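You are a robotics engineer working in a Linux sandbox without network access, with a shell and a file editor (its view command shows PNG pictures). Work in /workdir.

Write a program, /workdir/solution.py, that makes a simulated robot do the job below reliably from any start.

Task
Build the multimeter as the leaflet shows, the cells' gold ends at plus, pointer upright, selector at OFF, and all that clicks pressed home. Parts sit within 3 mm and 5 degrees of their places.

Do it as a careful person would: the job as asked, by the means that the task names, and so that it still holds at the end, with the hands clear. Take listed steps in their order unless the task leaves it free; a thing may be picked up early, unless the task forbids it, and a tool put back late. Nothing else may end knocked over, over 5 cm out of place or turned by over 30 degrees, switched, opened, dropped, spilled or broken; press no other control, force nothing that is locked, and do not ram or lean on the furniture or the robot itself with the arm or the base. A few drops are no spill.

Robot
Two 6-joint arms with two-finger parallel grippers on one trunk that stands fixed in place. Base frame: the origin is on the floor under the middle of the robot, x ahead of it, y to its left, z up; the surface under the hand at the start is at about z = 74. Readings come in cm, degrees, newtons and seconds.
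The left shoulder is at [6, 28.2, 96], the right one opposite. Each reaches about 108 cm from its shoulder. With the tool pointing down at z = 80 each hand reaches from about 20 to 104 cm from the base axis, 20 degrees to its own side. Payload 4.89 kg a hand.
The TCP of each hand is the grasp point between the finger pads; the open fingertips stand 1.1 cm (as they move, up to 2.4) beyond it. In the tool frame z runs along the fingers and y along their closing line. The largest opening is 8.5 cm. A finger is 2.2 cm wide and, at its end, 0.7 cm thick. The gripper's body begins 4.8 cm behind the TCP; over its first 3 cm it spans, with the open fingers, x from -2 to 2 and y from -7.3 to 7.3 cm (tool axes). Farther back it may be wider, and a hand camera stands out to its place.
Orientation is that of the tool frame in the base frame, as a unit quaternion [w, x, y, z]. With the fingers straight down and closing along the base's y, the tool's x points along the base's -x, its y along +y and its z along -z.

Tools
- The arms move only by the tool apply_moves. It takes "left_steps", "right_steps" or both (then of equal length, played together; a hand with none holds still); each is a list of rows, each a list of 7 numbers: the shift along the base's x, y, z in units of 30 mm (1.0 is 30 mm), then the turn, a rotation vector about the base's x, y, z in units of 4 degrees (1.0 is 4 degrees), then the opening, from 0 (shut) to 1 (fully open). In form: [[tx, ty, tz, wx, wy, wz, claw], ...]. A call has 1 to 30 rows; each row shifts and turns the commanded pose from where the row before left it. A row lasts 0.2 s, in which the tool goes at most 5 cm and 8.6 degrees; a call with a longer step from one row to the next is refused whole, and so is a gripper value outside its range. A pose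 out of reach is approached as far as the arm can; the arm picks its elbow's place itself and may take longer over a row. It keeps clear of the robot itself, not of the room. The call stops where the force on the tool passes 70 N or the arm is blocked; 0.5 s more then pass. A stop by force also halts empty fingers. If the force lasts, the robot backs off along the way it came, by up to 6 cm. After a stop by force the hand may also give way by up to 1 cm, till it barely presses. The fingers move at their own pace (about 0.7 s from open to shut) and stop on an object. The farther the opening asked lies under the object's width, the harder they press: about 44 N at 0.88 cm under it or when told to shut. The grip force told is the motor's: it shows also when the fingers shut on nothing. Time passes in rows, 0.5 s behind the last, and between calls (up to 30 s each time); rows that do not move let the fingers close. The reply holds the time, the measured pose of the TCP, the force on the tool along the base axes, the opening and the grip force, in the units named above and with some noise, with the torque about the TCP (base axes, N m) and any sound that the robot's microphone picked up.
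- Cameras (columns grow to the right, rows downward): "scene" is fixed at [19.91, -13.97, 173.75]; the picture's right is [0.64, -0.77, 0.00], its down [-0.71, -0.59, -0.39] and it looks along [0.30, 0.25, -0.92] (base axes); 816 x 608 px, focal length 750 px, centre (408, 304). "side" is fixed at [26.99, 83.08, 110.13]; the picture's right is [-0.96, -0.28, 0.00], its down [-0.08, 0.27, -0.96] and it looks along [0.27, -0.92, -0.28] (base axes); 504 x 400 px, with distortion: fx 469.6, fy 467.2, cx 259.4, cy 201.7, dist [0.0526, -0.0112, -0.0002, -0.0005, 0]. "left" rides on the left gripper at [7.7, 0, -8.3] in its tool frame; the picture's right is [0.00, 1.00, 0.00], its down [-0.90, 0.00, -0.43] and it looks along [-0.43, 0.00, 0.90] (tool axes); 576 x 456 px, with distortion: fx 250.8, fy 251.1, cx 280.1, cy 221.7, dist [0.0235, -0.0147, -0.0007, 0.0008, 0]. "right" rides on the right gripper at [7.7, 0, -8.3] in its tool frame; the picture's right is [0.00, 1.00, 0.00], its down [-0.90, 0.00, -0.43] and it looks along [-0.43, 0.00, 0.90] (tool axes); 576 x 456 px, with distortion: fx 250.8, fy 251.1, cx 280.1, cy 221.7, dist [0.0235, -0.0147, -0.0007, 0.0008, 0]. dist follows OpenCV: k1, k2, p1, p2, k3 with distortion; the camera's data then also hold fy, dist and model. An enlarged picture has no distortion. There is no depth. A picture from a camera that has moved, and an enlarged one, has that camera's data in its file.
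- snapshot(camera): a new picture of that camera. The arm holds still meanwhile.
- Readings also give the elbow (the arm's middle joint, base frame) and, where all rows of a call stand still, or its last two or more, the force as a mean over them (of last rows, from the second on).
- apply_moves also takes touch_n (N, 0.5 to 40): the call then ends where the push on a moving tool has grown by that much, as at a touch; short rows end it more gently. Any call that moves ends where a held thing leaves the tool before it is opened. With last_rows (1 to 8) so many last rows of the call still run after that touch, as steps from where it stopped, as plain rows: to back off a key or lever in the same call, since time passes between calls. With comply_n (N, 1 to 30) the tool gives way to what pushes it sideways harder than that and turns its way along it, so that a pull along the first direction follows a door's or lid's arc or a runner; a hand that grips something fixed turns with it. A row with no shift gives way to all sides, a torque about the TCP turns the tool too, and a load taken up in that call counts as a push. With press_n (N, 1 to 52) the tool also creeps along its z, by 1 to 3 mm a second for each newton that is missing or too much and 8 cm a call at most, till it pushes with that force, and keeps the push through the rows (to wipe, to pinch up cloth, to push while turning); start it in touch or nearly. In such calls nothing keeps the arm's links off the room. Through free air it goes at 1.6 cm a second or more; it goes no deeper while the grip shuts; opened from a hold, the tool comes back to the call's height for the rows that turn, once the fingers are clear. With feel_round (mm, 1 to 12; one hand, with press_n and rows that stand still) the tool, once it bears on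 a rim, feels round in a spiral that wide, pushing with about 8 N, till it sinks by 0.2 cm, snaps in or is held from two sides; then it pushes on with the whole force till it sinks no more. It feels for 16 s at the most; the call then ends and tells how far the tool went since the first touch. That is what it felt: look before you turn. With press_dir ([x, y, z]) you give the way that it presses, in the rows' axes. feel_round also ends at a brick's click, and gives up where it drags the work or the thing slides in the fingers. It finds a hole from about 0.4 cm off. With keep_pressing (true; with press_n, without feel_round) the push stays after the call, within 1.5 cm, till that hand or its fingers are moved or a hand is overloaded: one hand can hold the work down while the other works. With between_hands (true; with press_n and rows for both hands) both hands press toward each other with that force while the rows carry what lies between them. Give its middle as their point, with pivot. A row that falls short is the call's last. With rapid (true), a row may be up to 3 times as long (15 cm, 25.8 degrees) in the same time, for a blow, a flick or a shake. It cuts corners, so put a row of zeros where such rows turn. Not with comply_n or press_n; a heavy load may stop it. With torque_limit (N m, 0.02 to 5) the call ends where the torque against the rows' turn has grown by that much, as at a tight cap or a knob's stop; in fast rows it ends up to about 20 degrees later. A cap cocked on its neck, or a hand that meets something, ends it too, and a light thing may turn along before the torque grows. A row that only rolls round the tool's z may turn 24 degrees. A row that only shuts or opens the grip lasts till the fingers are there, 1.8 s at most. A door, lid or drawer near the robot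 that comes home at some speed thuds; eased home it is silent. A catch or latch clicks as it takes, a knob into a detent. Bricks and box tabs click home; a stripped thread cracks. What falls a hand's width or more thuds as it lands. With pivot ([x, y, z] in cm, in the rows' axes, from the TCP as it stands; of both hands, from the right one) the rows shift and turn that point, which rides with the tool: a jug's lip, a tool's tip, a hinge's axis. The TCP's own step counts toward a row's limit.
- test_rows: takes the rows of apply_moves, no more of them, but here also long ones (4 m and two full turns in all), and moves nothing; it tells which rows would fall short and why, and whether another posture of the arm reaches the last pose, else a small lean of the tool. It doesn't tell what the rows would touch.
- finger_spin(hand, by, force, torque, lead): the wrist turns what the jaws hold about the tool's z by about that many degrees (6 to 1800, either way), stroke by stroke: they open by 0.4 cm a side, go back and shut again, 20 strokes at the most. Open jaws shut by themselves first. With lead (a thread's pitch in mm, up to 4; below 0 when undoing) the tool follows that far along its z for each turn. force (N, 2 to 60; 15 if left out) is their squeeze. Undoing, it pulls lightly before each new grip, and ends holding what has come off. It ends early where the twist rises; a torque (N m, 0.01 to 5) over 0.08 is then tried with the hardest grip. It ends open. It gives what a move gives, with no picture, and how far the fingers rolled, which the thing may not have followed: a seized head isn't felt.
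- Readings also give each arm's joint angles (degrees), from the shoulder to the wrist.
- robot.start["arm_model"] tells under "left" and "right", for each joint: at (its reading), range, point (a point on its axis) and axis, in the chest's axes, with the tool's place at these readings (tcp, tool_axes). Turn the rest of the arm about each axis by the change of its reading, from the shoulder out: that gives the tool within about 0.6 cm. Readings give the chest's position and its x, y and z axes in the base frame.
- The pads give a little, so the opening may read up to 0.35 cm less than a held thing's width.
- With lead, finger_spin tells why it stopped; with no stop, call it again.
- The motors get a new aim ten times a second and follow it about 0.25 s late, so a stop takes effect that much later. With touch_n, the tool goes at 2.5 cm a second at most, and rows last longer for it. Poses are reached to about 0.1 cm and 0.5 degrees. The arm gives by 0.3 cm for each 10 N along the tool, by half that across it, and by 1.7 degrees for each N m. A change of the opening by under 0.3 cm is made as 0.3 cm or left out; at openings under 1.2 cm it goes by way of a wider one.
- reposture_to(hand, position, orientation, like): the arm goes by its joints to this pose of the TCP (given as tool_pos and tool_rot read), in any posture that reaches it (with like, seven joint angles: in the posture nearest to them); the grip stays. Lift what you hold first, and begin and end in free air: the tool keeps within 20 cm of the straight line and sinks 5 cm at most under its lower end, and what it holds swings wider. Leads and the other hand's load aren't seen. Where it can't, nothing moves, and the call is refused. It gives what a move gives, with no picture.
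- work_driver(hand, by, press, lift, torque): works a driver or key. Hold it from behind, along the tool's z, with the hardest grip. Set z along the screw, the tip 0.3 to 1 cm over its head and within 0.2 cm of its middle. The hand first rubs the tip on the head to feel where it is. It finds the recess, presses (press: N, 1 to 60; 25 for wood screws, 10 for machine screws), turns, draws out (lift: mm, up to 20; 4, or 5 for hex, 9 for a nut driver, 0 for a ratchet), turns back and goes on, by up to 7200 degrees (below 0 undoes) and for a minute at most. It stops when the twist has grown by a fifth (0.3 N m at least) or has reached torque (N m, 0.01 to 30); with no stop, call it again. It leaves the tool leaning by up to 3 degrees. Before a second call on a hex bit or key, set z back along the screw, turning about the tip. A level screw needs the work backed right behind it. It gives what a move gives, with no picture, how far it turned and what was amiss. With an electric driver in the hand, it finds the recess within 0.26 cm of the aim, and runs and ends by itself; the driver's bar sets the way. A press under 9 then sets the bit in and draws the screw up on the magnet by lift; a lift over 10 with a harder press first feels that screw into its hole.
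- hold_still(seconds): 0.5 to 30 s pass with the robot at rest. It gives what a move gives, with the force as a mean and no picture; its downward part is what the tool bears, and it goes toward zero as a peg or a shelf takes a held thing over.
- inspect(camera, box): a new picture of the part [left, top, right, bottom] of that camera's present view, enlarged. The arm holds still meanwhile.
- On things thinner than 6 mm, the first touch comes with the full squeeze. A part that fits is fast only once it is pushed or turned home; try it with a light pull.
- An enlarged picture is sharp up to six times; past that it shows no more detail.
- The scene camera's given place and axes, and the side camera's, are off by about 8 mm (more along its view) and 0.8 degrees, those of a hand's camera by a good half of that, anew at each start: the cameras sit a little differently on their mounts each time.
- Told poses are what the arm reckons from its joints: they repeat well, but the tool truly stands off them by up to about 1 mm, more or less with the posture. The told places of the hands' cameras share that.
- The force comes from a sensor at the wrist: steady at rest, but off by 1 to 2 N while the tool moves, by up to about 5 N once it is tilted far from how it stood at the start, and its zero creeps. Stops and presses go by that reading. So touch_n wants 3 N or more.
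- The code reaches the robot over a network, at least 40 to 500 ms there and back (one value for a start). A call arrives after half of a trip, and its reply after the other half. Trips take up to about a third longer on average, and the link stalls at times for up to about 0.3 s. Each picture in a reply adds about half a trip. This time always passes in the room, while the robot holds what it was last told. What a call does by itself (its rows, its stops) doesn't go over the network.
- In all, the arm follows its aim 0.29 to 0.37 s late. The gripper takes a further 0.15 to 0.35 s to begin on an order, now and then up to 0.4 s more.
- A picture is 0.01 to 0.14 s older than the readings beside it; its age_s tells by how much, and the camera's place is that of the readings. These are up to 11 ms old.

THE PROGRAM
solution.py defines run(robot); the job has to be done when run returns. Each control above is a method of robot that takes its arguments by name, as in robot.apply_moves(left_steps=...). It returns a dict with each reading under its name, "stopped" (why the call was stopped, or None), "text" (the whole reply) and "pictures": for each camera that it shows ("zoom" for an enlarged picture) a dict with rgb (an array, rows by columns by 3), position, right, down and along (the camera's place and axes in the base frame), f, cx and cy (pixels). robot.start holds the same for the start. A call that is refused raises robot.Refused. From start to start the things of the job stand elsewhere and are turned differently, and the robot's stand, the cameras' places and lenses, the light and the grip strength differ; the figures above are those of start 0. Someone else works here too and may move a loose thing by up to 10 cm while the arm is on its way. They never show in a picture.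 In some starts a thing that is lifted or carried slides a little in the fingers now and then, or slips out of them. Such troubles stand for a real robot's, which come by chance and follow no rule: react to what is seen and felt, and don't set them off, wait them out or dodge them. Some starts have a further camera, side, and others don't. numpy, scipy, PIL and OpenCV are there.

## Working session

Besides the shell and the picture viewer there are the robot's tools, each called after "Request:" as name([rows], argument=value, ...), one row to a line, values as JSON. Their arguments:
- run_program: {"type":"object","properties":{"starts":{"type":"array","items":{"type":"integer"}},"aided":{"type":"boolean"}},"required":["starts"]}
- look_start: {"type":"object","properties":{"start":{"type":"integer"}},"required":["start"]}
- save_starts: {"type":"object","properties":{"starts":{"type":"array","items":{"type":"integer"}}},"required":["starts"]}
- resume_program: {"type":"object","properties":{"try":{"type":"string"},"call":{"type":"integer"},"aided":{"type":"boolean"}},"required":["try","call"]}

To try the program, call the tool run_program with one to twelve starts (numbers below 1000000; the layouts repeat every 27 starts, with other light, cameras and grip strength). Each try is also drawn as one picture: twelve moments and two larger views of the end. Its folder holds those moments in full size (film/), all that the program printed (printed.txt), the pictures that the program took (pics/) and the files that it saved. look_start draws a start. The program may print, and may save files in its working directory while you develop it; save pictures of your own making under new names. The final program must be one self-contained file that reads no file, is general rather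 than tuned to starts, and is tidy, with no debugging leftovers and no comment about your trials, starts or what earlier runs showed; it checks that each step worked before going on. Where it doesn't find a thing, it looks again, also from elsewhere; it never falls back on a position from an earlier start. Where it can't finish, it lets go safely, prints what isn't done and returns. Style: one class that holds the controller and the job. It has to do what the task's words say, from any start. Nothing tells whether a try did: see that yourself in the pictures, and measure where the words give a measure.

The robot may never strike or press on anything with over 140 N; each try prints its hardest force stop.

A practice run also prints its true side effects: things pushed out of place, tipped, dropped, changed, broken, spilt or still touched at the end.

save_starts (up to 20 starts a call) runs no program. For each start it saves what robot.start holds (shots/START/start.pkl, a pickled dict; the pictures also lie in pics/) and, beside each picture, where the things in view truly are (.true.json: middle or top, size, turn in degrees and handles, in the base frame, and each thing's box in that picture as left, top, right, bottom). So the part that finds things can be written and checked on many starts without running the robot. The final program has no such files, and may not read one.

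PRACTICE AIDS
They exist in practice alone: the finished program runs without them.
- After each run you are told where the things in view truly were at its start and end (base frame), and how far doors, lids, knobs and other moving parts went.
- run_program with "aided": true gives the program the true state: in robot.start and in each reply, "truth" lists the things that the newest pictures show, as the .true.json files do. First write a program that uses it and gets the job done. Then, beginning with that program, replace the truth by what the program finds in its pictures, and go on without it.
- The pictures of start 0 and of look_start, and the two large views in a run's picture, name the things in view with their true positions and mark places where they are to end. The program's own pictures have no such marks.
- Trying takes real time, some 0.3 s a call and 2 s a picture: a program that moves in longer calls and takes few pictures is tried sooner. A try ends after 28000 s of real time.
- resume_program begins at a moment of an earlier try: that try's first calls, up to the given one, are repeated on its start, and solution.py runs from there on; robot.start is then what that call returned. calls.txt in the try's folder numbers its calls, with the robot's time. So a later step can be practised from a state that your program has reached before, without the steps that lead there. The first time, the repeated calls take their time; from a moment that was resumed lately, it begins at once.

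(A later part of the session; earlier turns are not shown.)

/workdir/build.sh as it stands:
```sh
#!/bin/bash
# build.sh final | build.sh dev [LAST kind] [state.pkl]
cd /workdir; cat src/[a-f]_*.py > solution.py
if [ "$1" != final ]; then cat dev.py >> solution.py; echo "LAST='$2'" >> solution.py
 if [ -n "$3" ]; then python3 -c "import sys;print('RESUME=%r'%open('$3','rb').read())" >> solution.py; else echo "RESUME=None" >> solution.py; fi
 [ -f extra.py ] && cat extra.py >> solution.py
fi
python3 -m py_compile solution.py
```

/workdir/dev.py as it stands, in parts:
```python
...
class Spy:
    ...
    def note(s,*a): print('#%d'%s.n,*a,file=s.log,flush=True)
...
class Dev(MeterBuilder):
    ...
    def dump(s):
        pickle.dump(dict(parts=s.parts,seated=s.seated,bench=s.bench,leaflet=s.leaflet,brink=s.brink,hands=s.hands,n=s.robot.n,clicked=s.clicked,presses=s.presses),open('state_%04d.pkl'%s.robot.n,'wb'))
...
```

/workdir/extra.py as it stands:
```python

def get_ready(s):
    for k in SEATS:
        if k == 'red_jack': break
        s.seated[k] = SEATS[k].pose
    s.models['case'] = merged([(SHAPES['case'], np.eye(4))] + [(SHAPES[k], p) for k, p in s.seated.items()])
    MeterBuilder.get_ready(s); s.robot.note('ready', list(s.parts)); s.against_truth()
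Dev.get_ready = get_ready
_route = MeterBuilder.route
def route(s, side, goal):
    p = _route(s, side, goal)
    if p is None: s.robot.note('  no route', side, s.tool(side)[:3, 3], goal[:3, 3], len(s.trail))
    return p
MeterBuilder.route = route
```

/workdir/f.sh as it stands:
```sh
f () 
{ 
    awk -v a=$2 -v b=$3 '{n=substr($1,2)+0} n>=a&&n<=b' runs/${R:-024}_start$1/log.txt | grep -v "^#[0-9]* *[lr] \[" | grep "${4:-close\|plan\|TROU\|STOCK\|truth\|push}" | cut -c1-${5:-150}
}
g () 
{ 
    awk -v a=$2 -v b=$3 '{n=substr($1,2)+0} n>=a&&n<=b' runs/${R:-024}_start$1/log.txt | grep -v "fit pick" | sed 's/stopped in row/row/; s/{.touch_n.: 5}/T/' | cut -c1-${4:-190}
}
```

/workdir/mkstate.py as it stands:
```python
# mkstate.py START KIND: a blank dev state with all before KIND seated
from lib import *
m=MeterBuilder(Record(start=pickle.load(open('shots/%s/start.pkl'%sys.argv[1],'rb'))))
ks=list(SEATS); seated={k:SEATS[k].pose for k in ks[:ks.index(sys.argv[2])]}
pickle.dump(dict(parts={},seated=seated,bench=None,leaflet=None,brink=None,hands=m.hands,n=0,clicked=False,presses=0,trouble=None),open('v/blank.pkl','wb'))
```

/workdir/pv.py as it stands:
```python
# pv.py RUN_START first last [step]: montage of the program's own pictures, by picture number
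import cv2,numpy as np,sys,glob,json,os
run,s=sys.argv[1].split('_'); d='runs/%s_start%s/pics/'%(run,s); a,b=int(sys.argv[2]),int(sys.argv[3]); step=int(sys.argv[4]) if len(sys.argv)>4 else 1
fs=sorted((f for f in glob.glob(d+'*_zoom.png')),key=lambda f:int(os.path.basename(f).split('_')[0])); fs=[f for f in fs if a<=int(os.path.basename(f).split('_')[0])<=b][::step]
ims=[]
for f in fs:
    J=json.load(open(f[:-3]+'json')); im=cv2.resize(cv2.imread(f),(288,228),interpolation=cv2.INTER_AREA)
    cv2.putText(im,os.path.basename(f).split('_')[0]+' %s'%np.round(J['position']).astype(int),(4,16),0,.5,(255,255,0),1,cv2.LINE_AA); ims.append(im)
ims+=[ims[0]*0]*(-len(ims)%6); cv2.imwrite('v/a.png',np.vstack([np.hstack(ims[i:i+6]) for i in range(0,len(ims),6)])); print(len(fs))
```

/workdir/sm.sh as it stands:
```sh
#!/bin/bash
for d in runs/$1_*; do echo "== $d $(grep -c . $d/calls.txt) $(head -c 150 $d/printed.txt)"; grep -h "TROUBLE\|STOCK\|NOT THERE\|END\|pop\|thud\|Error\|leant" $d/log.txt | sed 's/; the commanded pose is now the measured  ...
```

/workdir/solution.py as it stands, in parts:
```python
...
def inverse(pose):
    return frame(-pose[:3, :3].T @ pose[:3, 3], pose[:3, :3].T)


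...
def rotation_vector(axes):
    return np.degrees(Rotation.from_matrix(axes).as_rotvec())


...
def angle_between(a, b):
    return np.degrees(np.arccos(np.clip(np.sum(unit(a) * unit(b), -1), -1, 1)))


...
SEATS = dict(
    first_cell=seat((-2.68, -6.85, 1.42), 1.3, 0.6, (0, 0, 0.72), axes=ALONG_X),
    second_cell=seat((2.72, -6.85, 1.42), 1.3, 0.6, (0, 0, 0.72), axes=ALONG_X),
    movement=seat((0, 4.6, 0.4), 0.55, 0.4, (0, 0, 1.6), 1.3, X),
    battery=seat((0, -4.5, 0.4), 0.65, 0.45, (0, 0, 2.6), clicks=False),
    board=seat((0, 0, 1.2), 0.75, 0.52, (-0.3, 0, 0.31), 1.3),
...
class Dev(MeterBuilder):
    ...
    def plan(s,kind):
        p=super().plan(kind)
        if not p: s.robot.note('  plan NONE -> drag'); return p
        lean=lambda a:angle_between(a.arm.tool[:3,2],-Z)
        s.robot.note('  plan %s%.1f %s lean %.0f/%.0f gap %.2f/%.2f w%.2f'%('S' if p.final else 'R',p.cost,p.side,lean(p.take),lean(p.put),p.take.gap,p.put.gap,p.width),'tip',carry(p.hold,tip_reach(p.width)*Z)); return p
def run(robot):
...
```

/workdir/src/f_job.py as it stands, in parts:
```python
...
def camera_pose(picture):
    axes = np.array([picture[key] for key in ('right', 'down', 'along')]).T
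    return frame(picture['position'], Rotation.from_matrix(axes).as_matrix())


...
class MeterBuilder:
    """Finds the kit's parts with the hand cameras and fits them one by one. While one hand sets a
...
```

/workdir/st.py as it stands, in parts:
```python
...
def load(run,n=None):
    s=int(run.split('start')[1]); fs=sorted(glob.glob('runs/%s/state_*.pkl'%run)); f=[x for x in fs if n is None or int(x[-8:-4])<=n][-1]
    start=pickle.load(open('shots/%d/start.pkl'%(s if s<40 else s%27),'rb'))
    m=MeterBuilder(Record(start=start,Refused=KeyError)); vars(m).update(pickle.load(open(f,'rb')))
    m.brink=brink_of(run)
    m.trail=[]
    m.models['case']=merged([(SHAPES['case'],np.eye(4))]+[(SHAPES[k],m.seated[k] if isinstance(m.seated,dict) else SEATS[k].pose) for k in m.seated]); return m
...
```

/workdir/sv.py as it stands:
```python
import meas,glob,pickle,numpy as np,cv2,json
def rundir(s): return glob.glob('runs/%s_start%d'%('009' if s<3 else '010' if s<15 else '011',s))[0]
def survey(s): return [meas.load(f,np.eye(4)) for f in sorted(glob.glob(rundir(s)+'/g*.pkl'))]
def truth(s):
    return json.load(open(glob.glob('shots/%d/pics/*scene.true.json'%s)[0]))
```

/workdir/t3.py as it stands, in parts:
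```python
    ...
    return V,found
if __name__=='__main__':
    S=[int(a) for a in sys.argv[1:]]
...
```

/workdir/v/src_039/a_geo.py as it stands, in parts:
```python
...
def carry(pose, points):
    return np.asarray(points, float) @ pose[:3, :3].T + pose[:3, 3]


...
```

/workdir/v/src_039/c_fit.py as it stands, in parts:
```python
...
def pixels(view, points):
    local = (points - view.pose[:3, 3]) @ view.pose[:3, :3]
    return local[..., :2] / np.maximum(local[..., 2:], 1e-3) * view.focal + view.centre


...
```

Request:
resume_program(try="039_start8814", call=724, aided=true)

```text
start 8814: the program ran to its end; ended at 1535 s after 109 calls; force stops 0; side effects: none; picture: runs/041_start8814/film.png
truly, at the start (base frame, cm): meter case middle [49.1, -1.0, 76.3], turned -90.0 degrees; block battery middle [48.6, 10.3, 76.2], turned -176.0 degrees; switch rotor middle [29.1, -17.4, 75.2], turned 122.0 degrees; scale plate middle [51.8, 24.5, 76.3], turned -90.0 degrees; round cell middle [30.8, 18.7, 75.6], turned -47.0 degrees; round cell middle [35.1, 15.0, 76.5], turned -90.0 degrees; battery cover middle [58.6, 15.0, 77.0], turned -95.0 degrees; range board middle [44.4, 24.5, 77.8], turned -90.0 degrees; meter fuse middle [34.9, 2.4, 75.2], turned 135.0 degrees; buzzer middle [63.4, -8.7, 74.7], turned 98.0 degrees; zero trimmer middle [43.0, -29.6, 75.6], turned 102.0 degrees; range panel middle [48.1, -16.0, 76.5], turned -93.0 degrees; range selector middle [39.6, -22.8, 75.9], turned 9.0 degrees; zero wheel middle [57.9, -32.1, 75.6], turned 46.0 degrees; red jack middle [39.8, -35.0, 74.7], turned -60.0 degrees; black jack middle [37.1, -16.9, 75.6], turned 25.0 degrees
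truly, at the end (base frame, cm): meter case middle [49.4, -1.1, 76.3], turned -90.0 degrees; block battery middle [44.9, -1.1, 76.6], turned 90.0 degrees; switch rotor middle [49.4, -0.7, 77.0], turned -152.0 degrees; scale plate middle [55.0, -1.0, 77.2], turned -90.0 degrees; round cell middle [42.5, 1.6, 76.4], turned -90.0 degrees; round cell middle [42.6, -3.8, 76.4], turned -90.0 degrees; battery cover middle [43.8, -1.1, 77.5], turned -90.0 degrees; range board middle [49.4, -1.1, 77.8], turned -90.0 degrees; meter fuse middle [50.6, 2.4, 77.1], turned -90.0 degrees; buzzer middle [48.4, 2.0, 77.1], turned 69.0 degrees; zero trimmer middle [49.4, -3.8, 77.9], turned 91.0 degrees; range panel middle [49.4, -1.1, 76.9], turned -90.0 degrees; range selector middle [39.6, -22.8, 75.9], turned 9.0 degrees; zero wheel middle [57.9, -32.1, 75.6], turned 46.0 degrees; red jack middle [50.7, -5.6, 78.8], turned -112.0 degrees; black jack middle [37.2, -16.8, 75.6], turned 46.0 degrees
```

```bash
cd /workdir; cp solution.py v/dev_041.py; cp v/final_039.py solution.py; . ./f.sh; R=041; g 8814 20 200 210 | head -90; ls runs/041_start8814 | head -40
```

```text
#26     T l [44.11, 15.04, 77.31] F[0.5, 0.3, 0.9] w1.25/0.0 ['row 15 (left hand): TOUCH']
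#27     T l [44.11, 15.03, 77.31] F[0.7, 0.2, 0.7] w1.25/0.1 ['row 5 (left hand): TOUCH']
#32     T r [47.27, -19.94, 77.31] F[0.5, 0.4, 1.7] w1.25/0.1 ['row 15 (right hand): TOUCH']
#33     T r [47.26, -19.95, 77.3] F[0.4, 0.3, 1.4] w1.25/0.1 ['row 5 (right hand): TOUCH']
#35 ready ['case', 'selector', 'wheel', 'black_jack']
#35 ===== red_jack t 1406.9 cpu 16
#47   STOCK ['red_jack'] moved {}
#55   close red_jack moved [-0.01 -0.11 -0.43] tilt 90 merit 0.63 match 0.98  
#55   truth red_jack err [ 0.05 -0.07  0.  ] tilt 90 vs 90 in case [ 33.83 -10.11  -0.21]
#55   plan R3.9 right lean 8/23 gap 0.15/0.44 w1.90 tip [-0.04  0.98  0.95]
#60     T r [40.15, -35.61, 76.88] F[-0.4, -0.3, 0.5] w2.33/0.1 ['row 11 (right hand): TOUCH']
#61     T r [40.15, -35.62, 76.89] F[-0.9, 0.2, 1.0] w2.33/0.1 ['row 3 (right hand): TOUCH']
#62      r [40.19, -35.62, 76.95] F[-1.6, -0.8, 0.9] w1.87/18.3 
#62   gripped, tip in part [0.11 0.99 0.95]
#66     T r [44.35, -29.07, 77.94] F[-1.3, -0.2, 2.5] w1.87/17.8 
#67      r [44.35, -29.08, 77.85] F[-1.8, 0.0, 1.4] w2.33/0.1 
#74   close red_jack moved [-0.01 -0.04  0.02] tilt 90 merit 0.88 match 0.93  
#74   truth red_jack err [ 0.01 -0.1  -0.  ] tilt 90 vs 90 in case [27.88 -5.54  0.68]
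#74   plan S2.3 right lean 50/40 gap 0.18/0.12 w1.40 tip [-0.13  0.    1.22]
#79     T r [44.21, -26.96, 77.24] F[-2.3, -0.2, 6.1] w2.59/0.0 
#80      r [44.27, -26.88, 77.28] F[-2.6, 2.0, 9.0] w1.39/17.2 
#80   gripped, tip in part [-0.19  0.    1.31]
#84     T r [49.37, -6.49, 82.26] F[-1.0, -1.8, 3.0] w1.39/17.6 
#88   fit sight [[ 0.13 -0.14  0.03] [ 0.   0.  -0.2] m0.94 n526] [[ 0.05 -0.05  0.05] [0.2 1.1 0. ] m0.85 n141] off seat [-0.15  0.09  1.34] [ 0.1  1.3 -0. ]
#91   fit sight [[-0.03 -0.03  0.  ] [0.  0.  0.1] m0.92 n518] [[-0.04 -0.05 -0.05] [-0.2  0.9  0. ] m0.91 n146] off seat [-0.02 -0.02  1.02] [ 0.1  1.1 -0. ]
#93     T r [49.28, -6.5, 81.11] F[-1.5, -1.5, 3.0] w1.39/17.2 
#94      r [49.28, -6.5, 81.11] F[-1.4, -1.5, 3.1] w1.8/0.1 
#97   fit sight [[0.   0.05 0.04] [ 0.  0. -0.] m0.93 n583] [[-0.01  0.09 -0.01] [ 1.4  0.7 -0. ] m0.96 n160] off seat [-0.04  0.04  0.09] [1.6 0.9 0. ]
#97   truth red_jack err [ 0.05 -0.12 -0.01] tilt 2 vs 0 in case [4.45 1.26 3.95]
#98      r [49.26, -6.43, 83.43] F[-1.5, -0.9, 1.5] w0.0/37.6 
#101     T r [50.79, -5.71, 82.18] F[0.0, -0.3, 1.5] w0.0/37.4 ['row 11 (right hand): TOUCH']
#102     T r [50.79, -5.72, 82.18] F[-0.8, -0.4, 1.5] w0.0/37.1 ['row 6 (right hand): TOUCH']
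#103     {'press_n': 16} r [50.8, -5.71, 82.08] F[-4.2, -3.1, 14.5] w0.0/37.4 ['heard: snap']
#103   push red_jack tips 16 0.06 -> -0.04 CLICK
#107      r [50.68, -5.75, 83.45] F[-0.6, 0.4, 0.2] w4.99/0.0 
#109   fit sight [[-0.06  0.14  0.03] [ 0. -0. -0.] m0.89 n591] [[-0.05  0.15 -0.04] [ 0.  -1.1 -0. ] m0.97 n161] off seat [ 0.01  0.01 -0.03] [ 0.1 -1.   0. ]
#109   truth red_jack err [ 0.19 -0.08 -0.04] tilt 1 vs 0 in case [4.52 1.12 3.86]
0035__survey.pkl
0047_red_jack_survey.pkl
0055_red_jack_close.jpg
0055_red_jack_close.pkl
0058_red_jack_pick.jpg
0058_red_jack_pick.pkl
0074_red_jack_close.jpg
0074_red_jack_close.pkl
0077_red_jack_pick.jpg
0077_red_jack_pick.pkl
0088_red_jack_sight.jpg
0088_red_jack_sight.pkl
0091_red_jack_sight.jpg
0091_red_jack_sight.pkl
0097_red_jack_sight.jpg
0097_red_jack_sight.pkl
0109_red_jack_sight.jpg
0109_red_jack_sight.pkl
calls.txt
film
film.png
log.txt
pics
printed.txt
solution.py
state_0035.pkl
```

```bash
cd /workdir && export OMP_NUM_THREADS=1; ls -l --time-style=full-iso extra.py runs/041_start8814/log.txt | awk '{print $7,$9}'; cat lib.py | head -30; cat > t41.py <<'E'
from lib import *
import json
S=pickle.load(open('runs/041_start8814/0055_red_jack_close.pkl','rb')); bench=S['bench']
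H=pickle.load(open('runs/041_start8814/state_0035.pkl','rb'))['hands']['right']
def view(n):
    f='runs/039_start8814/pics/%03d_zoom'%n; J=json.load(open(f+'.json'))
    return Record(pose=camera_pose(J)@H.mount,raw=camera_pose(J),focal=J['f'],centre=np.array([J['cx'],J['cy']]),image=cv2.imread(f+'.png'))
def line(v,im,a,b,col):
    p=pixels(v,carry(bench,np.linspace(a,b,60)))
    for q in p:
        if np.abs(q).max()<5000: cv2.circle(im,(int(q[0]*8),int(q[1]*8)),8,col,-1,cv2.LINE_AA,3)
if __name__=='__main__':
    out=[]
    for n in (778,781,785,801,896,912):
        v=view(n); im=(255*(v.image/255)**.7).astype('u1')
        for z,col in((-0.45,(0,255,0)),(-0.9,(255,255,0))):
            line(v,im,(35.7,-9.7,z),(35.7,-5,z),col); line(v,im,(35.7,-9.7,z),(40,-9.7,z),col)
        line(v,im,(33,-13,0),(33,-6,0),(0,0,255)); line(v,im,(33,-13,-.9),(33,-6,-.9),(255,0,255))
        cv2.putText(im,str(n),(4,20),0,.7,(255,255,0),1); out.append(cv2.resize(im,(576,456)))
    cv2.imwrite('v/a.png',np.vstack([np.hstack(out[:3]),np.hstack(out[3:])]))
E
python3 t41.py
```

```text
07:37:07.200148760 extra.py
08:02:18.210526850 runs/041_start8814/log.txt
import glob,pickle,json,time,sys
for f in sorted(glob.glob('/workdir/src/[a-f]_*.py')): exec(compile(open(f).read(),f,'exec'))
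np.set_printoptions(precision=3,suppress=True,linewidth=170)
from sv import rundir,truth
def mkview(f,mount=np.eye(4)):
    v=pickle.load(open(f,'rb')); told=frame(v['position'],Rotation.from_matrix(np.array([v['right'],v['down'],v['along']]).T).as_matrix())
    tool=frame(*v['tool']); w=v.get('width') or 8.53
    return Record(pose=told@mount,focal=v['f'],centre=np.array([v['cx'],v['cy']]),image=cv2.GaussianBlur(v['rgb'].astype('f4'),(0,0),.8),rgb=v['rgb'],hand=placed(stack(gripper_solids(w)),tool),tool=tool,width=w)
def draw(v,items,gain=1.,im=None,screens=None):
    if im is None: im=np.clip(v.image[...,::-1]*gain,0,255).astype('u1').copy()
    for m,T in items:
        s=outline(m,T,v,screens)
        if len(s.points)<3: continue
        o,d,px=edge_offsets(v,s,.04)
        for k,p in enumerate(pixels(v,s.points)): cv2.circle(im,(int(p[0]*8),int(p[1]*8)),6,(0,0,255) if abs(o[k])>.025+.6*px or d[k]<.1 else (0,255,0),-1,cv2.LINE_AA,3)
    return im
def grid(ims,cols,out='/workdir/v/a.png',size=(576,454)):
    ims=[cv2.resize(i,size,interpolation=cv2.INTER_AREA) for i in ims]; ims+=[ims[0]*0]*(-len(ims)%cols); cv2.imwrite(out,np.vstack([np.hstack(ims[i:i+cols]) for i in range(0,len(ims),cols)]))
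```

View /workdir/v/a.png

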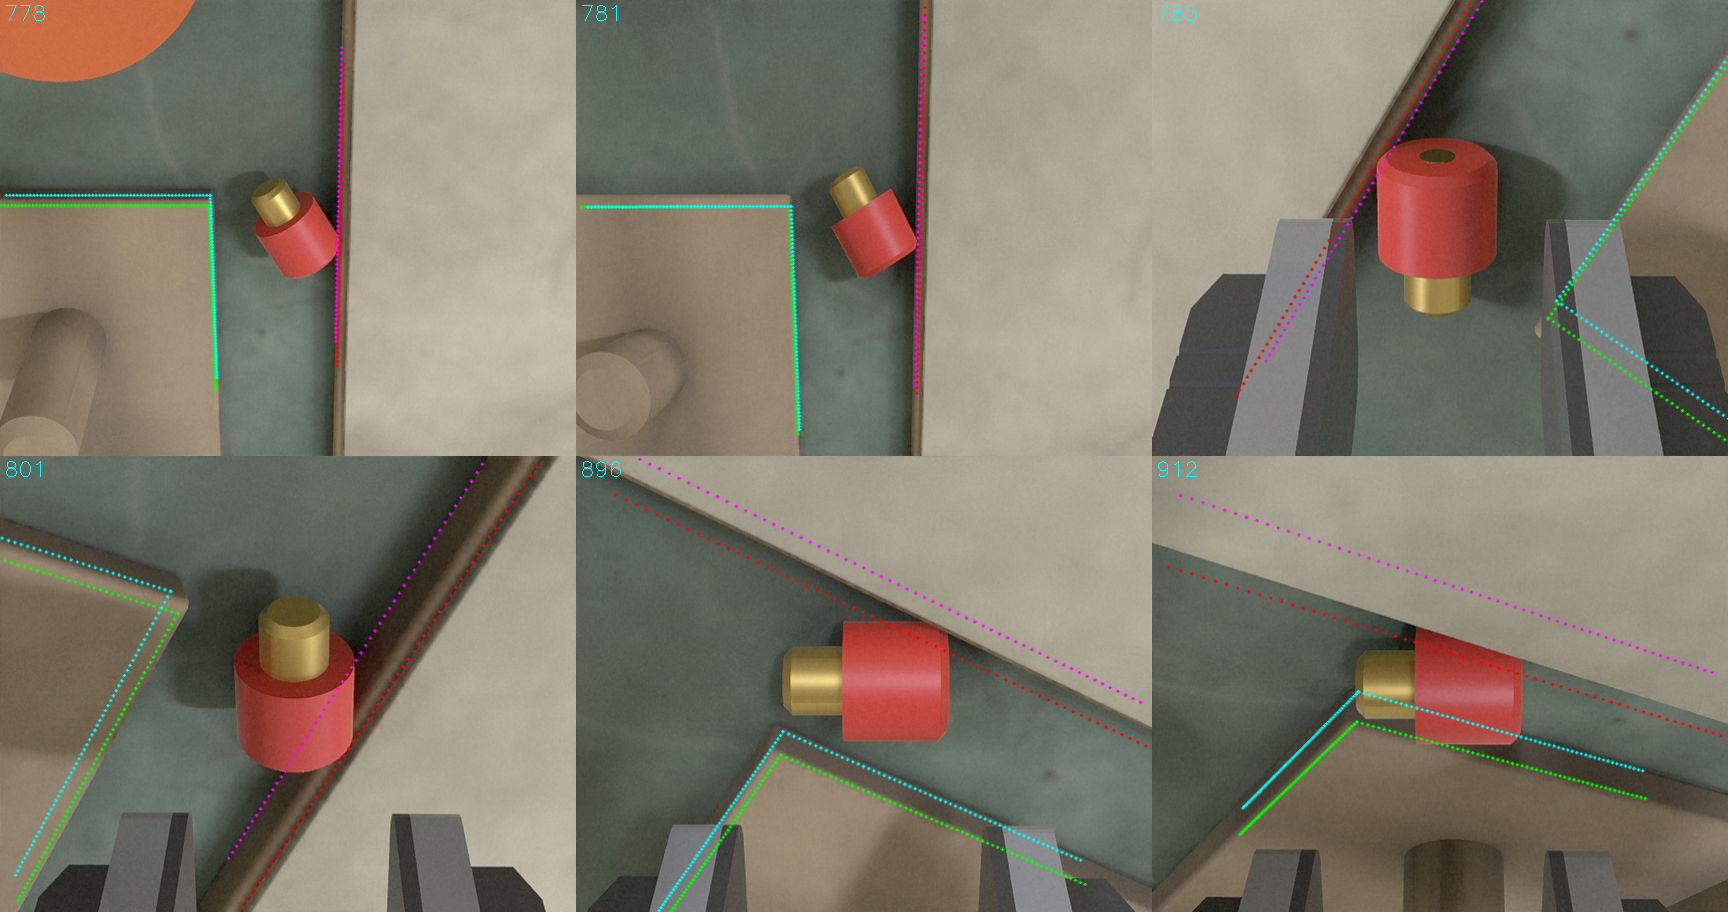

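```bash
cd /workdir && export OMP_NUM_THREADS=1; cat > extra.py <<'E'

def get_ready(s):
    MeterBuilder.get_ready(s); s.robot.note('ready', s.bench[:3,3], list(s.parts)); s.dump(); raise KeyboardInterrupt
Dev.get_ready = get_ready
E
python3 mkstate.py 8814 first_cell; ./build.sh dev first_cell v/blank.pkl
```

```text
(no output)
```

Request:
resume_program(try="039_start8814", call=1, aided=true)

```text
start 8814: the program ran to its end; ended at 71 s after 35 calls; force stops 0; side effects: none; picture: runs/042_start8814/film.png
truly, at the start (base frame, cm): meter case middle [49.1, -1.0, 76.3], turned -90.0 degrees; block battery middle [48.6, 10.3, 76.2], turned -176.0 degrees; switch rotor middle [29.1, -17.4, 75.2], turned 122.0 degrees; scale plate middle [51.8, 24.5, 76.3], turned -90.0 degrees; round cell middle [30.8, 18.7, 75.6], turned -47.0 degrees; round cell middle [35.1, 15.0, 76.5], turned -90.0 degrees; battery cover middle [58.6, 15.0, 77.0], turned -95.0 degrees; range board middle [44.4, 24.5, 77.8], turned -90.0 degrees; meter fuse middle [34.9, 2.4, 75.2], turned 135.0 degrees; buzzer middle [63.4, -8.7, 74.7], turned 98.0 degrees; zero trimmer middle [43.0, -29.6, 75.6], turned 102.0 degrees; range panel middle [48.1, -16.0, 76.5], turned -93.0 degrees; range selector middle [39.6, -22.8, 75.9], turned 9.0 degrees; zero wheel middle [57.9, -32.1, 75.6], turned 46.0 degrees; red jack middle [39.8, -35.0, 74.7], turned -60.0 degrees; black jack middle [37.1, -16.9, 75.6], turned 25.0 degrees
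truly, at the end (base frame, cm): meter case middle [49.1, -1.0, 76.3], turned -90.0 degrees; block battery middle [48.6, 10.3, 76.2], turned -176.0 degrees; switch rotor middle [29.1, -17.4, 75.2], turned 122.0 degrees; scale plate middle [51.8, 24.5, 76.3], turned -90.0 degrees; round cell middle [30.8, 18.7, 75.6], turned -47.0 degrees; round cell middle [35.1, 15.0, 76.5], turned -90.0 degrees; battery cover middle [58.6, 15.0, 77.0], turned -95.0 degrees; range board middle [44.4, 24.5, 77.8], turned -90.0 degrees; meter fuse middle [34.9, 2.4, 75.2], turned 135.0 degrees; buzzer middle [63.4, -8.7, 74.7], turned 98.0 degrees; zero trimmer middle [43.0, -29.6, 75.6], turned 102.0 degrees; range panel middle [48.1, -16.0, 76.5], turned -93.0 degrees; range selector middle [39.6, -22.8, 75.9], turned 9.0 degrees; zero wheel middle [57.9, -32.1, 75.6], turned 46.0 degrees; red jack middle [39.8, -35.0, 74.7], turned -60.0 degrees; black jack middle [37.2, -16.8, 75.6], turned 46.0 degrees
```

```bash
cd /workdir && export OMP_NUM_THREADS=1; cp v/final_039.py solution.py; cat runs/042_start8814/log.txt | cut -c1-200 | tail; ls runs/042_start8814/*.pkl; cat > t42.py <<'E'
from t41 import *
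A=pickle.load(open('runs/042_start8814/state_0035.pkl','rb'))
print('bench 042',A['bench'][:3,3],rotation_vector(A['bench'][:3,:3]),'041',bench[:3,3],rotation_vector(bench[:3,:3]))
print('corner',carry(A['bench'],(35.7,-9.7,-.45)),carry(bench,(35.7,-9.7,-.45)))
S2=dict(A); ks=list(SEATS); S2['seated']={k:SEATS[k].pose for k in ks[:ks.index('red_jack')]}
S2['parts']={k:p for k,p in A['parts'].items() if k not in S2['seated']}; S2['parts']['case']=S['parts']['case']; S2['n']=724
for h in S2['hands'].values(): h.opening=1.0
print(list(S2['parts'])); pickle.dump(S2,open('v/st724.pkl','wb'))
# the tool's pose at each pick look, and where its fingertips come down
h=A['hands']['right']
for n in (785,801,816,833,849,865,881,896,912):
    v=view(n); T=inverse(A['bench'])@v.raw@inverse(h.camera); print(n,'tcp',T[:3,3].round(2),'lean %.0f'%angle_between(T[:3,2],-Z),'z',T[:3,2].round(2),'closing',T[:3,1].round(2))
E
python3 t42.py
```

```text
#2      l [44.01, 21.94, 117.96] F[0.4, 0.3, -0.2] w2.57/0.0 r [44.0, -21.98, 117.95] F[-0.3, -0.5, -0.2] w2.57/0.0 
#5      l [44.01, 21.94, 117.96] F[0.4, 0.1, -0.3] w8.52/0.0 r [44.0, -21.98, 117.95] F[0.0, -0.5, 0.2] w8.52/0.1 
#26     {'touch_n': 5} l [42.13, 13.98, 77.31] F[-0.2, 0.1, 0.4] w1.25/0.1 ['stopped in row 16 (left hand): TOUCH']
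#27     {'touch_n': 5} l [42.12, 13.97, 77.31] F[-0.2, 0.3, 0.6] w1.25/0.1 ['stopped in row 5 (left hand): TOUCH']
#32     {'touch_n': 5} r [50.25, -27.99, 77.31] F[0.5, -0.6, 1.4] w1.25/0.1 ['stopped in row 15 (right hand): TOUCH']
#33     {'touch_n': 5} r [50.26, -27.99, 77.31] F[0.4, 0.6, 0.9] w1.25/0.1 ['stopped in row 6 (right hand): TOUCH']
#35 ready [49.12 -1.   74.91] ['case', 'board', 'scale', 'panel', 'cover', 'window', 'battery', 'first_cell', 'second_cell', 'selector', 'movement', 'rotor', 'trimmer', 'wheel', 'red_jack', 'pointer',
runs/042_start8814/0035__survey.pkl
runs/042_start8814/state_0035.pkl
bench 042 [49.122 -0.996 74.911] [ -0.      0.    -89.932] 041 [49.178 -0.99  74.906] [  0.      0.    -89.805]
corner [ 39.464 -36.707  74.461] [ 39.599 -36.723  74.456]
['case', 'selector', 'wheel', 'red_jack', 'black_jack']
785 tcp [35.34 -8.4   4.47] lean 19 z [-0.33  0.   -0.94] closing [ 0.83  0.47 -0.29]
801 tcp [35.07 -8.44  4.5 ] lean 18 z [-0.31  0.03 -0.95] closing [-0.84 -0.47  0.26]
816 tcp [35.18 -8.78  4.49] lean 18 z [-0.31  0.02 -0.95] closing [-0.84 -0.47  0.26]
833 tcp [35.14 -8.5   4.53] lean 19 z [-0.33  0.01 -0.94] closing [ 0.84  0.47 -0.28]
849 tcp [35.13 -8.48  4.5 ] lean 18 z [-0.31  0.03 -0.95] closing [ 0.84  0.48 -0.26]
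865 tcp [35.28 -8.48  4.41] lean 20 z [-0.34  0.01 -0.94] closing [ 0.83  0.47 -0.3 ]
881 tcp [35.31 -8.4   4.45] lean 20 z [-0.34  0.   -0.94] closing [-0.83 -0.47  0.3 ]
896 tcp [34.41 -9.1   4.62] lean 10 z [ 0.15  0.09 -0.98] closing [-0.5   0.87 -0.  ]
912 tcp [33.76 -9.51  4.22] lean 33 z [ 0.48  0.26 -0.84] closing [-0.49  0.87 -0.  ]
```

```bash
cd /workdir && rm -f extra.py && ./build.sh dev red_jack v/st724.pkl
```

```text
(no output)
```

Request:
resume_program(try="039_start8814", call=724, aided=true)

```text
start 8814: the program ran to its end; ended at 1502 s after 92 calls; force stops 0; side effects: none; picture: runs/043_start8814/film.png
truly, at the start (base frame, cm): meter case middle [49.1, -1.0, 76.3], turned -90.0 degrees; block battery middle [48.6, 10.3, 76.2], turned -176.0 degrees; switch rotor middle [29.1, -17.4, 75.2], turned 122.0 degrees; scale plate middle [51.8, 24.5, 76.3], turned -90.0 degrees; round cell middle [30.8, 18.7, 75.6], turned -47.0 degrees; round cell middle [35.1, 15.0, 76.5], turned -90.0 degrees; battery cover middle [58.6, 15.0, 77.0], turned -95.0 degrees; range board middle [44.4, 24.5, 77.8], turned -90.0 degrees; meter fuse middle [34.9, 2.4, 75.2], turned 135.0 degrees; buzzer middle [63.4, -8.7, 74.7], turned 98.0 degrees; zero trimmer middle [43.0, -29.6, 75.6], turned 102.0 degrees; range panel middle [48.1, -16.0, 76.5], turned -93.0 degrees; range selector middle [39.6, -22.8, 75.9], turned 9.0 degrees; zero wheel middle [57.9, -32.1, 75.6], turned 46.0 degrees; red jack middle [39.8, -35.0, 74.7], turned -60.0 degrees; black jack middle [37.1, -16.9, 75.6], turned 25.0 degrees
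truly, at the end (base frame, cm): meter case middle [49.4, -1.1, 76.3], turned -90.0 degrees; switch rotor middle [49.4, -0.7, 77.0], turned -152.0 degrees; scale plate middle [55.0, -1.0, 77.2], turned -90.0 degrees; battery cover middle [43.8, -1.1, 77.5], turned -90.0 degrees; range board middle [49.4, -1.1, 77.8], turned -90.0 degrees; zero trimmer middle [49.4, -3.8, 77.9], turned 91.0 degrees; range panel middle [49.4, -1.1, 76.9], turned -90.0 degrees; range selector middle [39.6, -22.8, 75.9], turned 9.0 degrees; zero wheel middle [57.9, -32.1, 75.6], turned 46.0 degrees; red jack middle [50.7, -5.6, 78.8], turned -111.0 degrees; black jack middle [37.2, -16.8, 75.6], turned 46.0 degrees; meter pointer middle [54.9, -1.0, 77.8], turned -89.0 degrees; meter window middle [55.0, -1.0, 77.5], turned -90.0 degrees; meter job board middle [46.1, -1.0, 74.4], turned -90.0 degrees; parts rest middle [33.6, -21.0, 75.5], turned -90.0 degrees; meter leaflet middle [77.6, -9.5, 87.3], turned -91.0 degrees
```

```bash
cd /workdir; cp v/final_039.py solution.py; . ./f.sh; R=043; g 8814 700 900 200 | head -40
```

```text
#724 ===== red_jack t 1339.6 cpu 0
#730   close red_jack moved [-0.06  0.01  0.  ] tilt 90 merit 0.65 match 0.98  
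#730   truth red_jack err [ 0.04 -0.07  0.  ] tilt 90 vs 90 in case [ 33.83 -10.11  -0.21]
#730   plan R3.7 right lean 20/5 gap 0.04/0.70 w1.40 tip [-0.22  0.    1.34]
#736     T r [40.27, -35.82, 77.43] F[1.1, -1.1, 2.4] w1.85/0.5 ['row 7 (right hand): TOUCH']
#737     T r [40.26, -35.84, 77.43] F[0.5, -0.5, 2.2] w1.85/0.1 ['row 2 (right hand): TOUCH']
#737   TROUBLE red_jack something is in the way of the fingers ['pick']
#740 ===== red_jack t 1370.9 cpu 5
#746   close red_jack moved [-0.01 -0.    0.05] tilt 90 merit 0.64 match 0.98  
#746   truth red_jack err [ 0.04 -0.06  0.  ] tilt 90 vs 90 in case [ 33.83 -10.11  -0.21]
#746   plan R4.5 right lean 18/5 gap 0.09/0.78 w1.40 tip [ 0.12 -0.    1.5 ]
#751     T r [40.35, -35.63, 77.41] F[-0.3, -0.6, 1.0] w1.8/0.0 ['row 6 (right hand): TOUCH']
#752     T r [40.35, -35.66, 77.42] F[0.5, -0.5, 1.2] w1.8/0.1 ['row 4 (right hand): TOUCH']
#752   TROUBLE red_jack something is in the way of the fingers ['pick']
#755 ===== red_jack t 1397.5 cpu 9
#761   close red_jack moved [0.03 0.   0.06] tilt 90 merit 0.65 match 0.98  
#761   truth red_jack err [ 0.05 -0.05  0.01] tilt 90 vs 90 in case [ 33.83 -10.11  -0.21]
#761   plan R4.1 right lean 8/23 gap 0.14/0.44 w1.90 tip [-0.04  0.98  0.95]
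#766     T r [40.22, -35.6, 76.94] F[-0.2, 0.1, 0.7] w2.23/0.2 ['row 11 (right hand): TOUCH']
#767     T r [40.21, -35.6, 76.94] F[0.0, -0.1, 0.7] w2.23/0.3 ['row 4 (right hand): TOUCH']
#768      r [40.21, -35.61, 76.97] F[-0.6, -0.5, 1.4] w1.87/16.8 
#768   gripped, tip in part [0.12 1.01 0.95]
#772     T r [44.24, -29.03, 77.94] F[-0.8, 0.3, 1.6] w1.87/17.3 
#773      r [44.23, -29.02, 77.94] F[-0.8, 0.0, 1.4] w2.33/0.1 
#780   close red_jack moved [ 0.01 -0.01  0.04] tilt 90 merit 0.93 match 0.98  
#780   truth red_jack err [ 0.09 -0.06  0.01] tilt 90 vs 90 in case [27.88 -5.74  0.69]
#780   plan S2.6 right lean 50/40 gap 0.10/0.12 w1.40 tip [-0.13  0.    1.22]
#785     T r [44.02, -26.99, 77.37] F[-1.0, -0.3, 2.6] w2.57/0.5 ['row 10 (right hand): TOUCH']
#786     T r [44.02, -26.99, 77.37] F[-1.2, 0.0, 2.5] w2.57/0.0 ['row 4 (right hand): TOUCH']
#787      r [44.02, -26.99, 77.37] F[-1.0, 0.1, 1.9] w1.39/16.6 
#787   gripped, tip in part [-0.25  0.    1.18]
#791     T r [49.34, -6.54, 82.16] F[-0.9, -0.8, 3.0] w1.39/16.7 
#795   fit sight [[ 0.06 -0.13  0.01] [ 0.  -0.  -0.4] m0.92 n515] [[-0.05 -0.04  0.02] [-0.1  0.7  0. ] m0.80 n151] off seat [-0.12  0.18  1.35] [ 0.4  0.9 -0. ]
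#798   fit sight [[ 0.   -0.02  0.  ] [0. 0. 0.] m0.93 n517] [[-0.   -0.04 -0.  ] [-0.1  1.   0. ] m0.85 n152] off seat [-0.01 -0.06  0.99] [-0.1  0.8  0. ]
#800     T r [49.18, -6.62, 81.08] F[-1.3, -0.5, 2.1] w1.39/16.2 
#801      r [49.19, -6.63, 81.08] F[-1.2, -1.5, 1.8] w1.8/0.1 
#804   fit sight [[-0.01  0.03  0.  ] [0. 0. 0.] m0.92 n590] [[-0.07  0.1  -0.15] [ 1.3  0.6 -0. ] m0.93 n160] off seat [-0.03  0.03  0.09] [ 1.4  0.9 -0. ]
#804   truth red_jack err [ 0.03  0.03 -0.04] tilt 2 vs 0 in case [4.61 1.28 3.99]
#805      r [49.07, -6.55, 83.47] F[-1.4, -1.6, 2.0] w0.0/36.6 
#808     T r [50.81, -5.67, 82.2] F[0.1, 0.4, 1.9] w0.0/36.9 ['row 11 (right hand): TOUCH']
```

```bash
cd /workdir && grep -h -i "70 N\|force on the tool pass\|too great\|overload\|blocked" runs/0[12]*/log.txt runs/03*/log.txt | sed 's/.*\[.stopped/stopped/' | cut -c1-170 | sed 's/row [0-9]*/row/' | sort | uniq -c | sort -rn | head; grep -l -i "70 N\|force on the tool pass\|overload" runs/*/log.txt | tail; python3 - <<'E'
L=[l.split() for l in open('runs/039_start8814/calls.txt')]
t=0; s=''; line=''
for n,tt,_,k in L:
    d=float(tt)-t; t=float(tt)
    if k=='test_rows': line+=' ?'
    elif k=='inspect': line+=' [%s]'%n
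    else: line+=' %.1f'%d
print(line)
E
```

```text
      1 #999      r [48.56, -28.28, 80.5] F[-2.8, -0.6, 0.0] w2.93/0.0 ['stops so far: 1, the hardest at 70 N']
      1 #997      r [48.58, -28.17, 80.39] F[-2.6, -0.9, 0.6] w2.93/0.0 ['stops so far: 1, the hardest at 70 N']
      1 #994      r [56.57, -28.86, 87.81] F[-1.3, -0.5, -0.2] w8.51/0.1 ['stops so far: 1, the hardest at 70 N']
      1 #991      r [56.68, -40.81, 87.77] F[-1.4, -0.1, -0.3] w8.51/0.1 ['stops so far: 1, the hardest at 70 N']
      1 #989      r [48.42, -28.46, 81.14] F[-0.8, 0.0, -0.9] w2.05/0.1 ['stops so far: 1, the hardest at 70 N']
      1 #988      r [48.58, -28.39, 77.92] F[-0.9, 0.0, 0.0] w2.05/0.0 ['stops so far: 1, the hardest at 70 N']
      1 #987     {'touch_n': 5} r [48.59, -28.39, 77.92] F[-0.6, -0.2, 0.6] w1.65/27.0 ['stops so far: 1, the hardest at 70 N', 'stopped in row (right hand): TOUCH']
      1 #986     {'touch_n': 5} r [48.6, -28.39, 77.92] F[-0.6, -0.1, 0.4] w1.65/27.7 ['stops so far: 1, the hardest at 70 N', 'stopped in row (right hand): TOUCH']
      1 #985      r [48.51, -28.55, 79.78] F[-0.9, 0.1, -0.1] w1.65/27.4 ['stops so far: 1, the hardest at 70 N']
      1 #983      r [49.12, -34.27, 78.98] F[-2.6, -1.1, -0.4] w1.65/27.4 ['stops so far: 1, the hardest at 70 N']
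runs/022_start3/log.txt
runs/022_start9/log.txt
runs/024_start1/log.txt
runs/024_start16/log.txt
runs/024_start20/log.txt
runs/025_start0/log.txt
runs/025_start12/log.txt
runs/025_start14/log.txt
runs/025_start19/log.txt
runs/025_start24/log.txt
 2.8 1.7 [3] [4] 1.9 [6] [7] [8] [9] 3.4 [11] [12] 2.1 [14] [15] 4.9 [17] [18] 2.1 [20] [21] ? 4.6 ? 7.1 3.5 1.5 ? 4.6 ? 4.3 3.6 1.6 ? 3.8 ? 4.0 [38] ? 2.4 [41] ? 3.8 [44] 1.1 3.0 2.1 1.6 ? 4.6 1.7 ? 6.0 [54] [55] 2.2 [57] [58] 2.1 3.1 1.7 1.8 1.0 1.8 2.0 [66] [67] 2.3 ? 1.8 2.2 1.8 1.7 1.0 1.0 1.6 1.8 [78] [79] ? 5.0 ? 5.4 [84] ? 2.6 [87] ? 5.0 [90] 1.2 3.0 1.3 1.6 ? 4.4 1.8 ? 4.4 [100] [101] 1.9 3.2 1.7 1.8 1.0 1.4 2.0 [109] [110] 2.2 ? 1.8 2.2 1.7 1.8 0.9 1.0 1.6 1.6 [121] [122] ? 4.2 ? 5.0 [127] ? 2.6 [130] ? 4.6 [133] 2.2 ? 5.2 ? 4.3 [139] ? 2.5 [142] ? 2.4 [145] ? 2.6 [148] ? 2.7 [151] ? 2.6 [154] ? 5.6 [157] 1.1 2.8 1.4 1.6 ? 4.6 2.8 1.4 1.7 ? 4.2 [169] ? 2.6 [172] ? 3.6 [175] 1.2 3.2 1.5 1.6 ? 4.6 1.8 ? 4.0 [185] [186] 1.9 3.0 1.8 1.8 2.0 [192] [193] 2.0 ? 4.0 3.2 1.8 1.8 1.8 2.4 1.1 1.0 1.8 1.6 [206] [207] ? 4.0 ? 6.8 2.4 [213] ? 2.6 [216] ? 3.4 [219] 1.1 2.7 1.6 1.6 ? 4.0 1.8 ? 4.6 [229] [230] 2.1 [232] [233] 2.0 3.0 1.8 1.8 [238] [239] ? 4.6 ? 4.4 [244] ? 2.4 [247] ? 5.2 [250] 1.2 3.8 1.6 1.6 ? 5.2 1.5 2.2 ? 5.3 ? 4.2 [263] ? 2.6 [266] 7.6 ? 4.6 ? 7.4 1.5 1.0 ? 1.8 4.2 1.8 1.8 1.8 1.2 1.0 2.3 1.6 [284] [285] ? 6.8 1.6 ? 4.4 [291] ? 2.6 [294] ? 5.5 [297] 1.1 2.8 1.4 1.6 ? 6.4 2.8 1.4 2.2 ? 4.0 [309] ? 2.3 [312] ? 3.8 [315] 1.2 3.0 1.5 1.6 ? 5.4 1.8 ? 5.8 [325] [326] 2.3 2.2 2.1 1.6 2.0 2.0 [333] [334] 2.8 ? 3.6 3.1 1.7 1.8 1.0 0.9 1.4 1.6 [345] [346] ? 5.7 ? 5.6 [351] ? 2.6 [354] ? 3.2 [357] 1.1 2.8 2.0 1.6 ? 4.8 1.8 ? 4.6 [367] [368] 2.3 2.6 1.6 1.8 1.8 [374] [375] 2.6 ? 3.6 3.6 1.7 1.8 1.0 1.0 1.7 1.6 [386] [387] ? 5.4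 ? 4.2 [392] ? 2.6 [395] ? 6.0 [398] 1.1 2.8 2.0 1.6 ? 5.4 1.8 ? 6.8 [408] [409] 2.4 2.1 1.9 1.8 1.0 1.4 1.5 [417] [418] 3.0 ? 4.4 3.5 1.8 1.8 1.0 0.9 2.0 1.6 [429] [430] ? 5.0 ? 6.4 [435] ? 2.4 [438] ? 3.0 [441] 1.1 3.2 2.0 1.6 ? 6.1 1.8 ? 6.2 [451] [452] 2.5 1.4 1.2 1.7 1.2 1.8 [459] [460] 3.0 ? 2.4 3.7 1.6 1.8 1.0 2.0 1.6 [470] [471] ? 5.2 ? 4.6 [476] ? 2.4 [479] ? 4.8 [482] 1.2 3.0 1.3 1.6 ? 5.2 1.8 ? 6.0 [492] [493] 2.9 [495] [496] 2.7 3.4 1.8 1.8 [501] [502] ? 5.4 ? 6.1 [507] ? 2.4 [510] ? 3.0 [513] 1.2 2.7 1.6 1.6 ? 5.6 3.0 1.8 1.2 2.4 ? 5.9 [526] ? 2.3 [529] ? 4.4 ? 6.8 [534] 1.1 2.8 1.4 1.6 ? 4.8 2.6 1.6 1.8 ? 5.8 ? 3.6 [548] ? 2.3 [551] ? 4.2 [554] 1.1 2.8 1.6 1.5 ? 5.0 1.8 ? 7.2 [564] [565] 2.4 3.0 1.3 1.8 [570] [571] 4.0 ? 4.4 3.4 1.7 1.8 1.0 1.0 1.8 1.6 [582] [583] ? 5.2 ? 5.6 [588] ? 2.6 [591] ? 4.8 [594] 1.1 3.0 1.6 1.6 ? 4.4 1.8 ? 5.4 [604] [605] 2.8 [607] [608] 3.0 4.5 1.8 1.4 1.8 [614] [615] 3.5 ? 1.8 3.2 1.8 1.8 1.8 1.8 1.2 1.0 1.6 1.5 [628] [629] ? 4.7 ? 6.2 [634] ? 2.4 [637] ? 5.0 [640] 1.1 3.0 1.4 1.6 ? 4.2 1.8 ? 6.8 [650] [651] 2.9 [653] [654] 2.8 4.2 2.2 1.8 [659] [660] 3.5 ? 1.8 2.4 1.7 1.8 1.8 1.7 1.2 1.0 1.4 1.8 [673] [674] ? 5.2 ? 5.2 [679] ? 2.6 [682] ? 5.4 [685] 1.1 3.0 1.4 1.6 ? 5.0 1.8 ? 7.4 1.0 [696] [697] 2.6 [699] [700] 2.7 4.2 1.9 1.2 1.8 [706] [707] 3.0 ? 1.8 3.0 1.8 1.8 1.7 1.2 1.0 1.4 1.6 [719] [720] ? 5.2 ? 6.6 [725] ? 2.4 [728] ? 7.6 1.2 [732] 1.2 2.0 1.2 2.2 ? 6.6 ? 4.0 [741] ? 2.4 [744] ? 4.3 [747] 1.1 2.0 1.3 2.2 ? 3.8 ? 4.0 [756] ? 2.4 [759] ? 4.2 [762] 1.1 2.1 1.0 2.2 ? 3.8 ? 4.4 [771] ? 2.4 [774] ? 7.8 1.1 [778] 1.1 2.0 1.3 2.2 ? 6.6 ? 4.2 [787] ? 2.4 [790] ? 7.6 1.2 [794] 1.1 2.1 1.4 2.2 ? 6.6 ? 3.9 [803] ? 2.3 [806] ? 7.6 1.2 [810] 1.1 2.1 1.0 2.2 ? 6.6 ? 3.9 [819] ? 2.4 [822] ? 4.6 [825] 1.1 2.1 1.2 2.2 ? 3.7 ? 4.0 [834]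 ? 2.4 [837] ? 4.6 [840] 1.1 2.1 1.6 2.2 ? 4.5 ? 4.0 [849] ? 2.4 [852] ? 5.2 [855] 1.2 2.7 1.4 1.6 ? 2.8 3.0 1.2 1.3 1.6 ? 3.8 [868] ? 2.4 [871] ? 5.0 [874] 1.1 2.9 1.7 2.0 1.6 ? 5.8 1.8 ? 5.0 [885] [886] 2.0 [888] [889] 2.0 2.8 1.4 1.6 [894] [895] 2.3 ? 4.0 2.9 1.7 1.8 0.9 1.0 1.4 1.6 [906] [907] ? 4.4 ? 5.2 [912] ? 2.3 [915] ? 7.0 [918] 1.1 2.9 1.4 1.5 1.6 ? 6.2 1.8 ? 4.4 [929] [930] 2.2 [932] [933] 2.3 2.6 1.8 1.6 [938] [939] 2.6 ? 4.3 2.8 1.9 1.8 1.1 1.0 1.3 1.6 [950] [951] ? 4.4 ? 4.7 [956] ? 2.3 [959] ? 3.2 [962] 1.1 3.0 1.4 1.6 ? 6.0 1.7 ? 4.5 [972] [973] 2.2 [975] [976] 2.3 3.8 1.3 2.0 1.8 [982] [983] 2.7 ? 1.8 3.1 1.7 1.7 1.0 1.0 1.4 1.6 [994] [995] ? 4.5 ? 6.0 [1000] ? 2.4 [1003] ? 2.6 [1006] ? 2.4 [1009] ? 2.4 [1012] ? 2.6 [1015] ? 5.6 [1018] 1.1 3.0 1.4 1.5 ? 5.6 1.8 ? 6.2 [1028] [1029] 2.7 [1031] [1032] 2.5 2.6 1.6 1.8 1.0 1.2 1.8 [1040] [1041] 5.1 ? 4.0 2.6 1.9 1.8 1.8 1.8 1.1 1.0 1.4 1.8 [1054] [1055] 5.6 ? 6.2 ? 5.0
```

```bash
cd /workdir && for f in $(grep -l "stops so far" runs/0[23]*/log.txt); do echo "== $f"; n=$(grep -n "stops so far" $f | head -1 | cut -d: -f1); head -$n $f | grep "=====" | tail -1; sed -n "$((n-2)),$((n))p" $f | cut -c1-260; done; python3 pv.py 039_8814 244 321
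```

```text
== runs/022_start10/log.txt
#376 ===== fuse t 684.0 cpu 99
#387   fit pick [[-0.01  0.02  0.03] [ 0.  -0.  -1.6] m0.71 n336]
#389     {'touch_n': 5} r [39.48, -20.97, 77.57] F[0.6, -0.8, 0.2] w4.36/0.2 
#390      r [39.44, -20.96, 77.57] F[0.1, -0.6, 0.2] w2.76/0.0 ['stops so far: 1, the hardest at 145 N', 'stopped in row 1 (right hand): the force on the tool passed its limit at 145 N (the readings are from after the stop)']
== runs/022_start23/log.txt
#755 ===== black_jack t 1390.5 cpu 147
#767   fit pick [[-0.01 -0.01  0.04] [-0.1  0.   0.2] m0.74 n247]
#769     {'touch_n': 5} r [49.46, -23.47, 77.46] F[0.5, 0.4, 0.5] w2.63/0.0 ['the right forearm leant on something, up to 59 N', 'hardest press of base, trunk or arm so far: 58 N']
#770      r [49.27, -23.48, 78.83] F[1.2, 1.7, -0.2] w1.4/13.4 ['the right forearm leant on something, up to 82 N', 'hardest press of base, trunk or arm so far: 82 N', 'stops so far: 1', 'stopped in row 1 (right hand): the arm was blocked (forearm on something
== runs/022_start9/log.txt
#295 ===== trimmer t 529.9 cpu 87
#307   fit pick [[-0.02  0.    0.09] [0.1 0.  0.1] m0.84 n259]
#309     {'touch_n': 5} r [22.43, -20.47, 76.88] F[-0.1, -0.4, 0.9] w1.21/0.0 
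#310      r [22.42, -20.51, 77.04] F[0.2, 0.0, 0.2] w0.2/0.2 ['stops so far: 1, the hardest at 70 N', 'stopped in row 1 (right hand): the force on the tool passed its limit at 70 N (the readings are from after the stop)']
== runs/024_start1/log.txt
#126 ===== movement t 242.3 cpu 51
#184     {'press_n': 38} l [48.81, -6.08, 79.3] F[-8.0, 4.3, 37.2] w1.36/2.9 ['heard: snap']
#184   push movement tips 38 0.09 -> -0.03 CLICK
#185     {'press_n': 52} l [48.87, -6.06, 79.34] F[-0.2, -0.5, 0.8] w1.33/1.0 ['stops so far: 1, the hardest at 97 N', 'stopped in row 5 (left hand): the force on the tool passed its limit at 97 N (the readings are from after the stop)']
== runs/024_start16/log.txt
#138 ===== movement t 300.6 cpu 66
#192     {'press_n': 38} l [52.71, -0.7, 79.29] F[-6.6, 4.0, 38.9] w1.35/2.0 ['heard: snap']
#192   push movement tips 38 0.05 -> -0.06 CLICK
#193     {'press_n': 52} l [52.83, -0.57, 79.32] F[-1.1, 0.6, 4.5] w1.27/0.1 ['stops so far: 1, the hardest at 84 N', 'stopped in row 5 (left hand): the force on the tool passed its limit at 84 N (the readings are from after the stop)']
== runs/025_start19/log.txt
#582 ===== window t 1335.2 cpu 192
#622     {'press_n': 33} r [60.12, 3.76, 82.09] F[-5.0, -2.9, 32.9] w0.0/43.5 
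#622   push window tips 33 0.01 -> -0.01 
#623     {'press_n': 40} r [60.18, 3.78, 82.07] F[-1.9, -0.3, 2.8] w0.0/43.8 ['heard: snap', 'stops so far: 1, the hardest at 70 N', 'stopped in row 5 (right hand): the force on the tool passed its limit at 70 N (the readings are from after the stop)']
16
```

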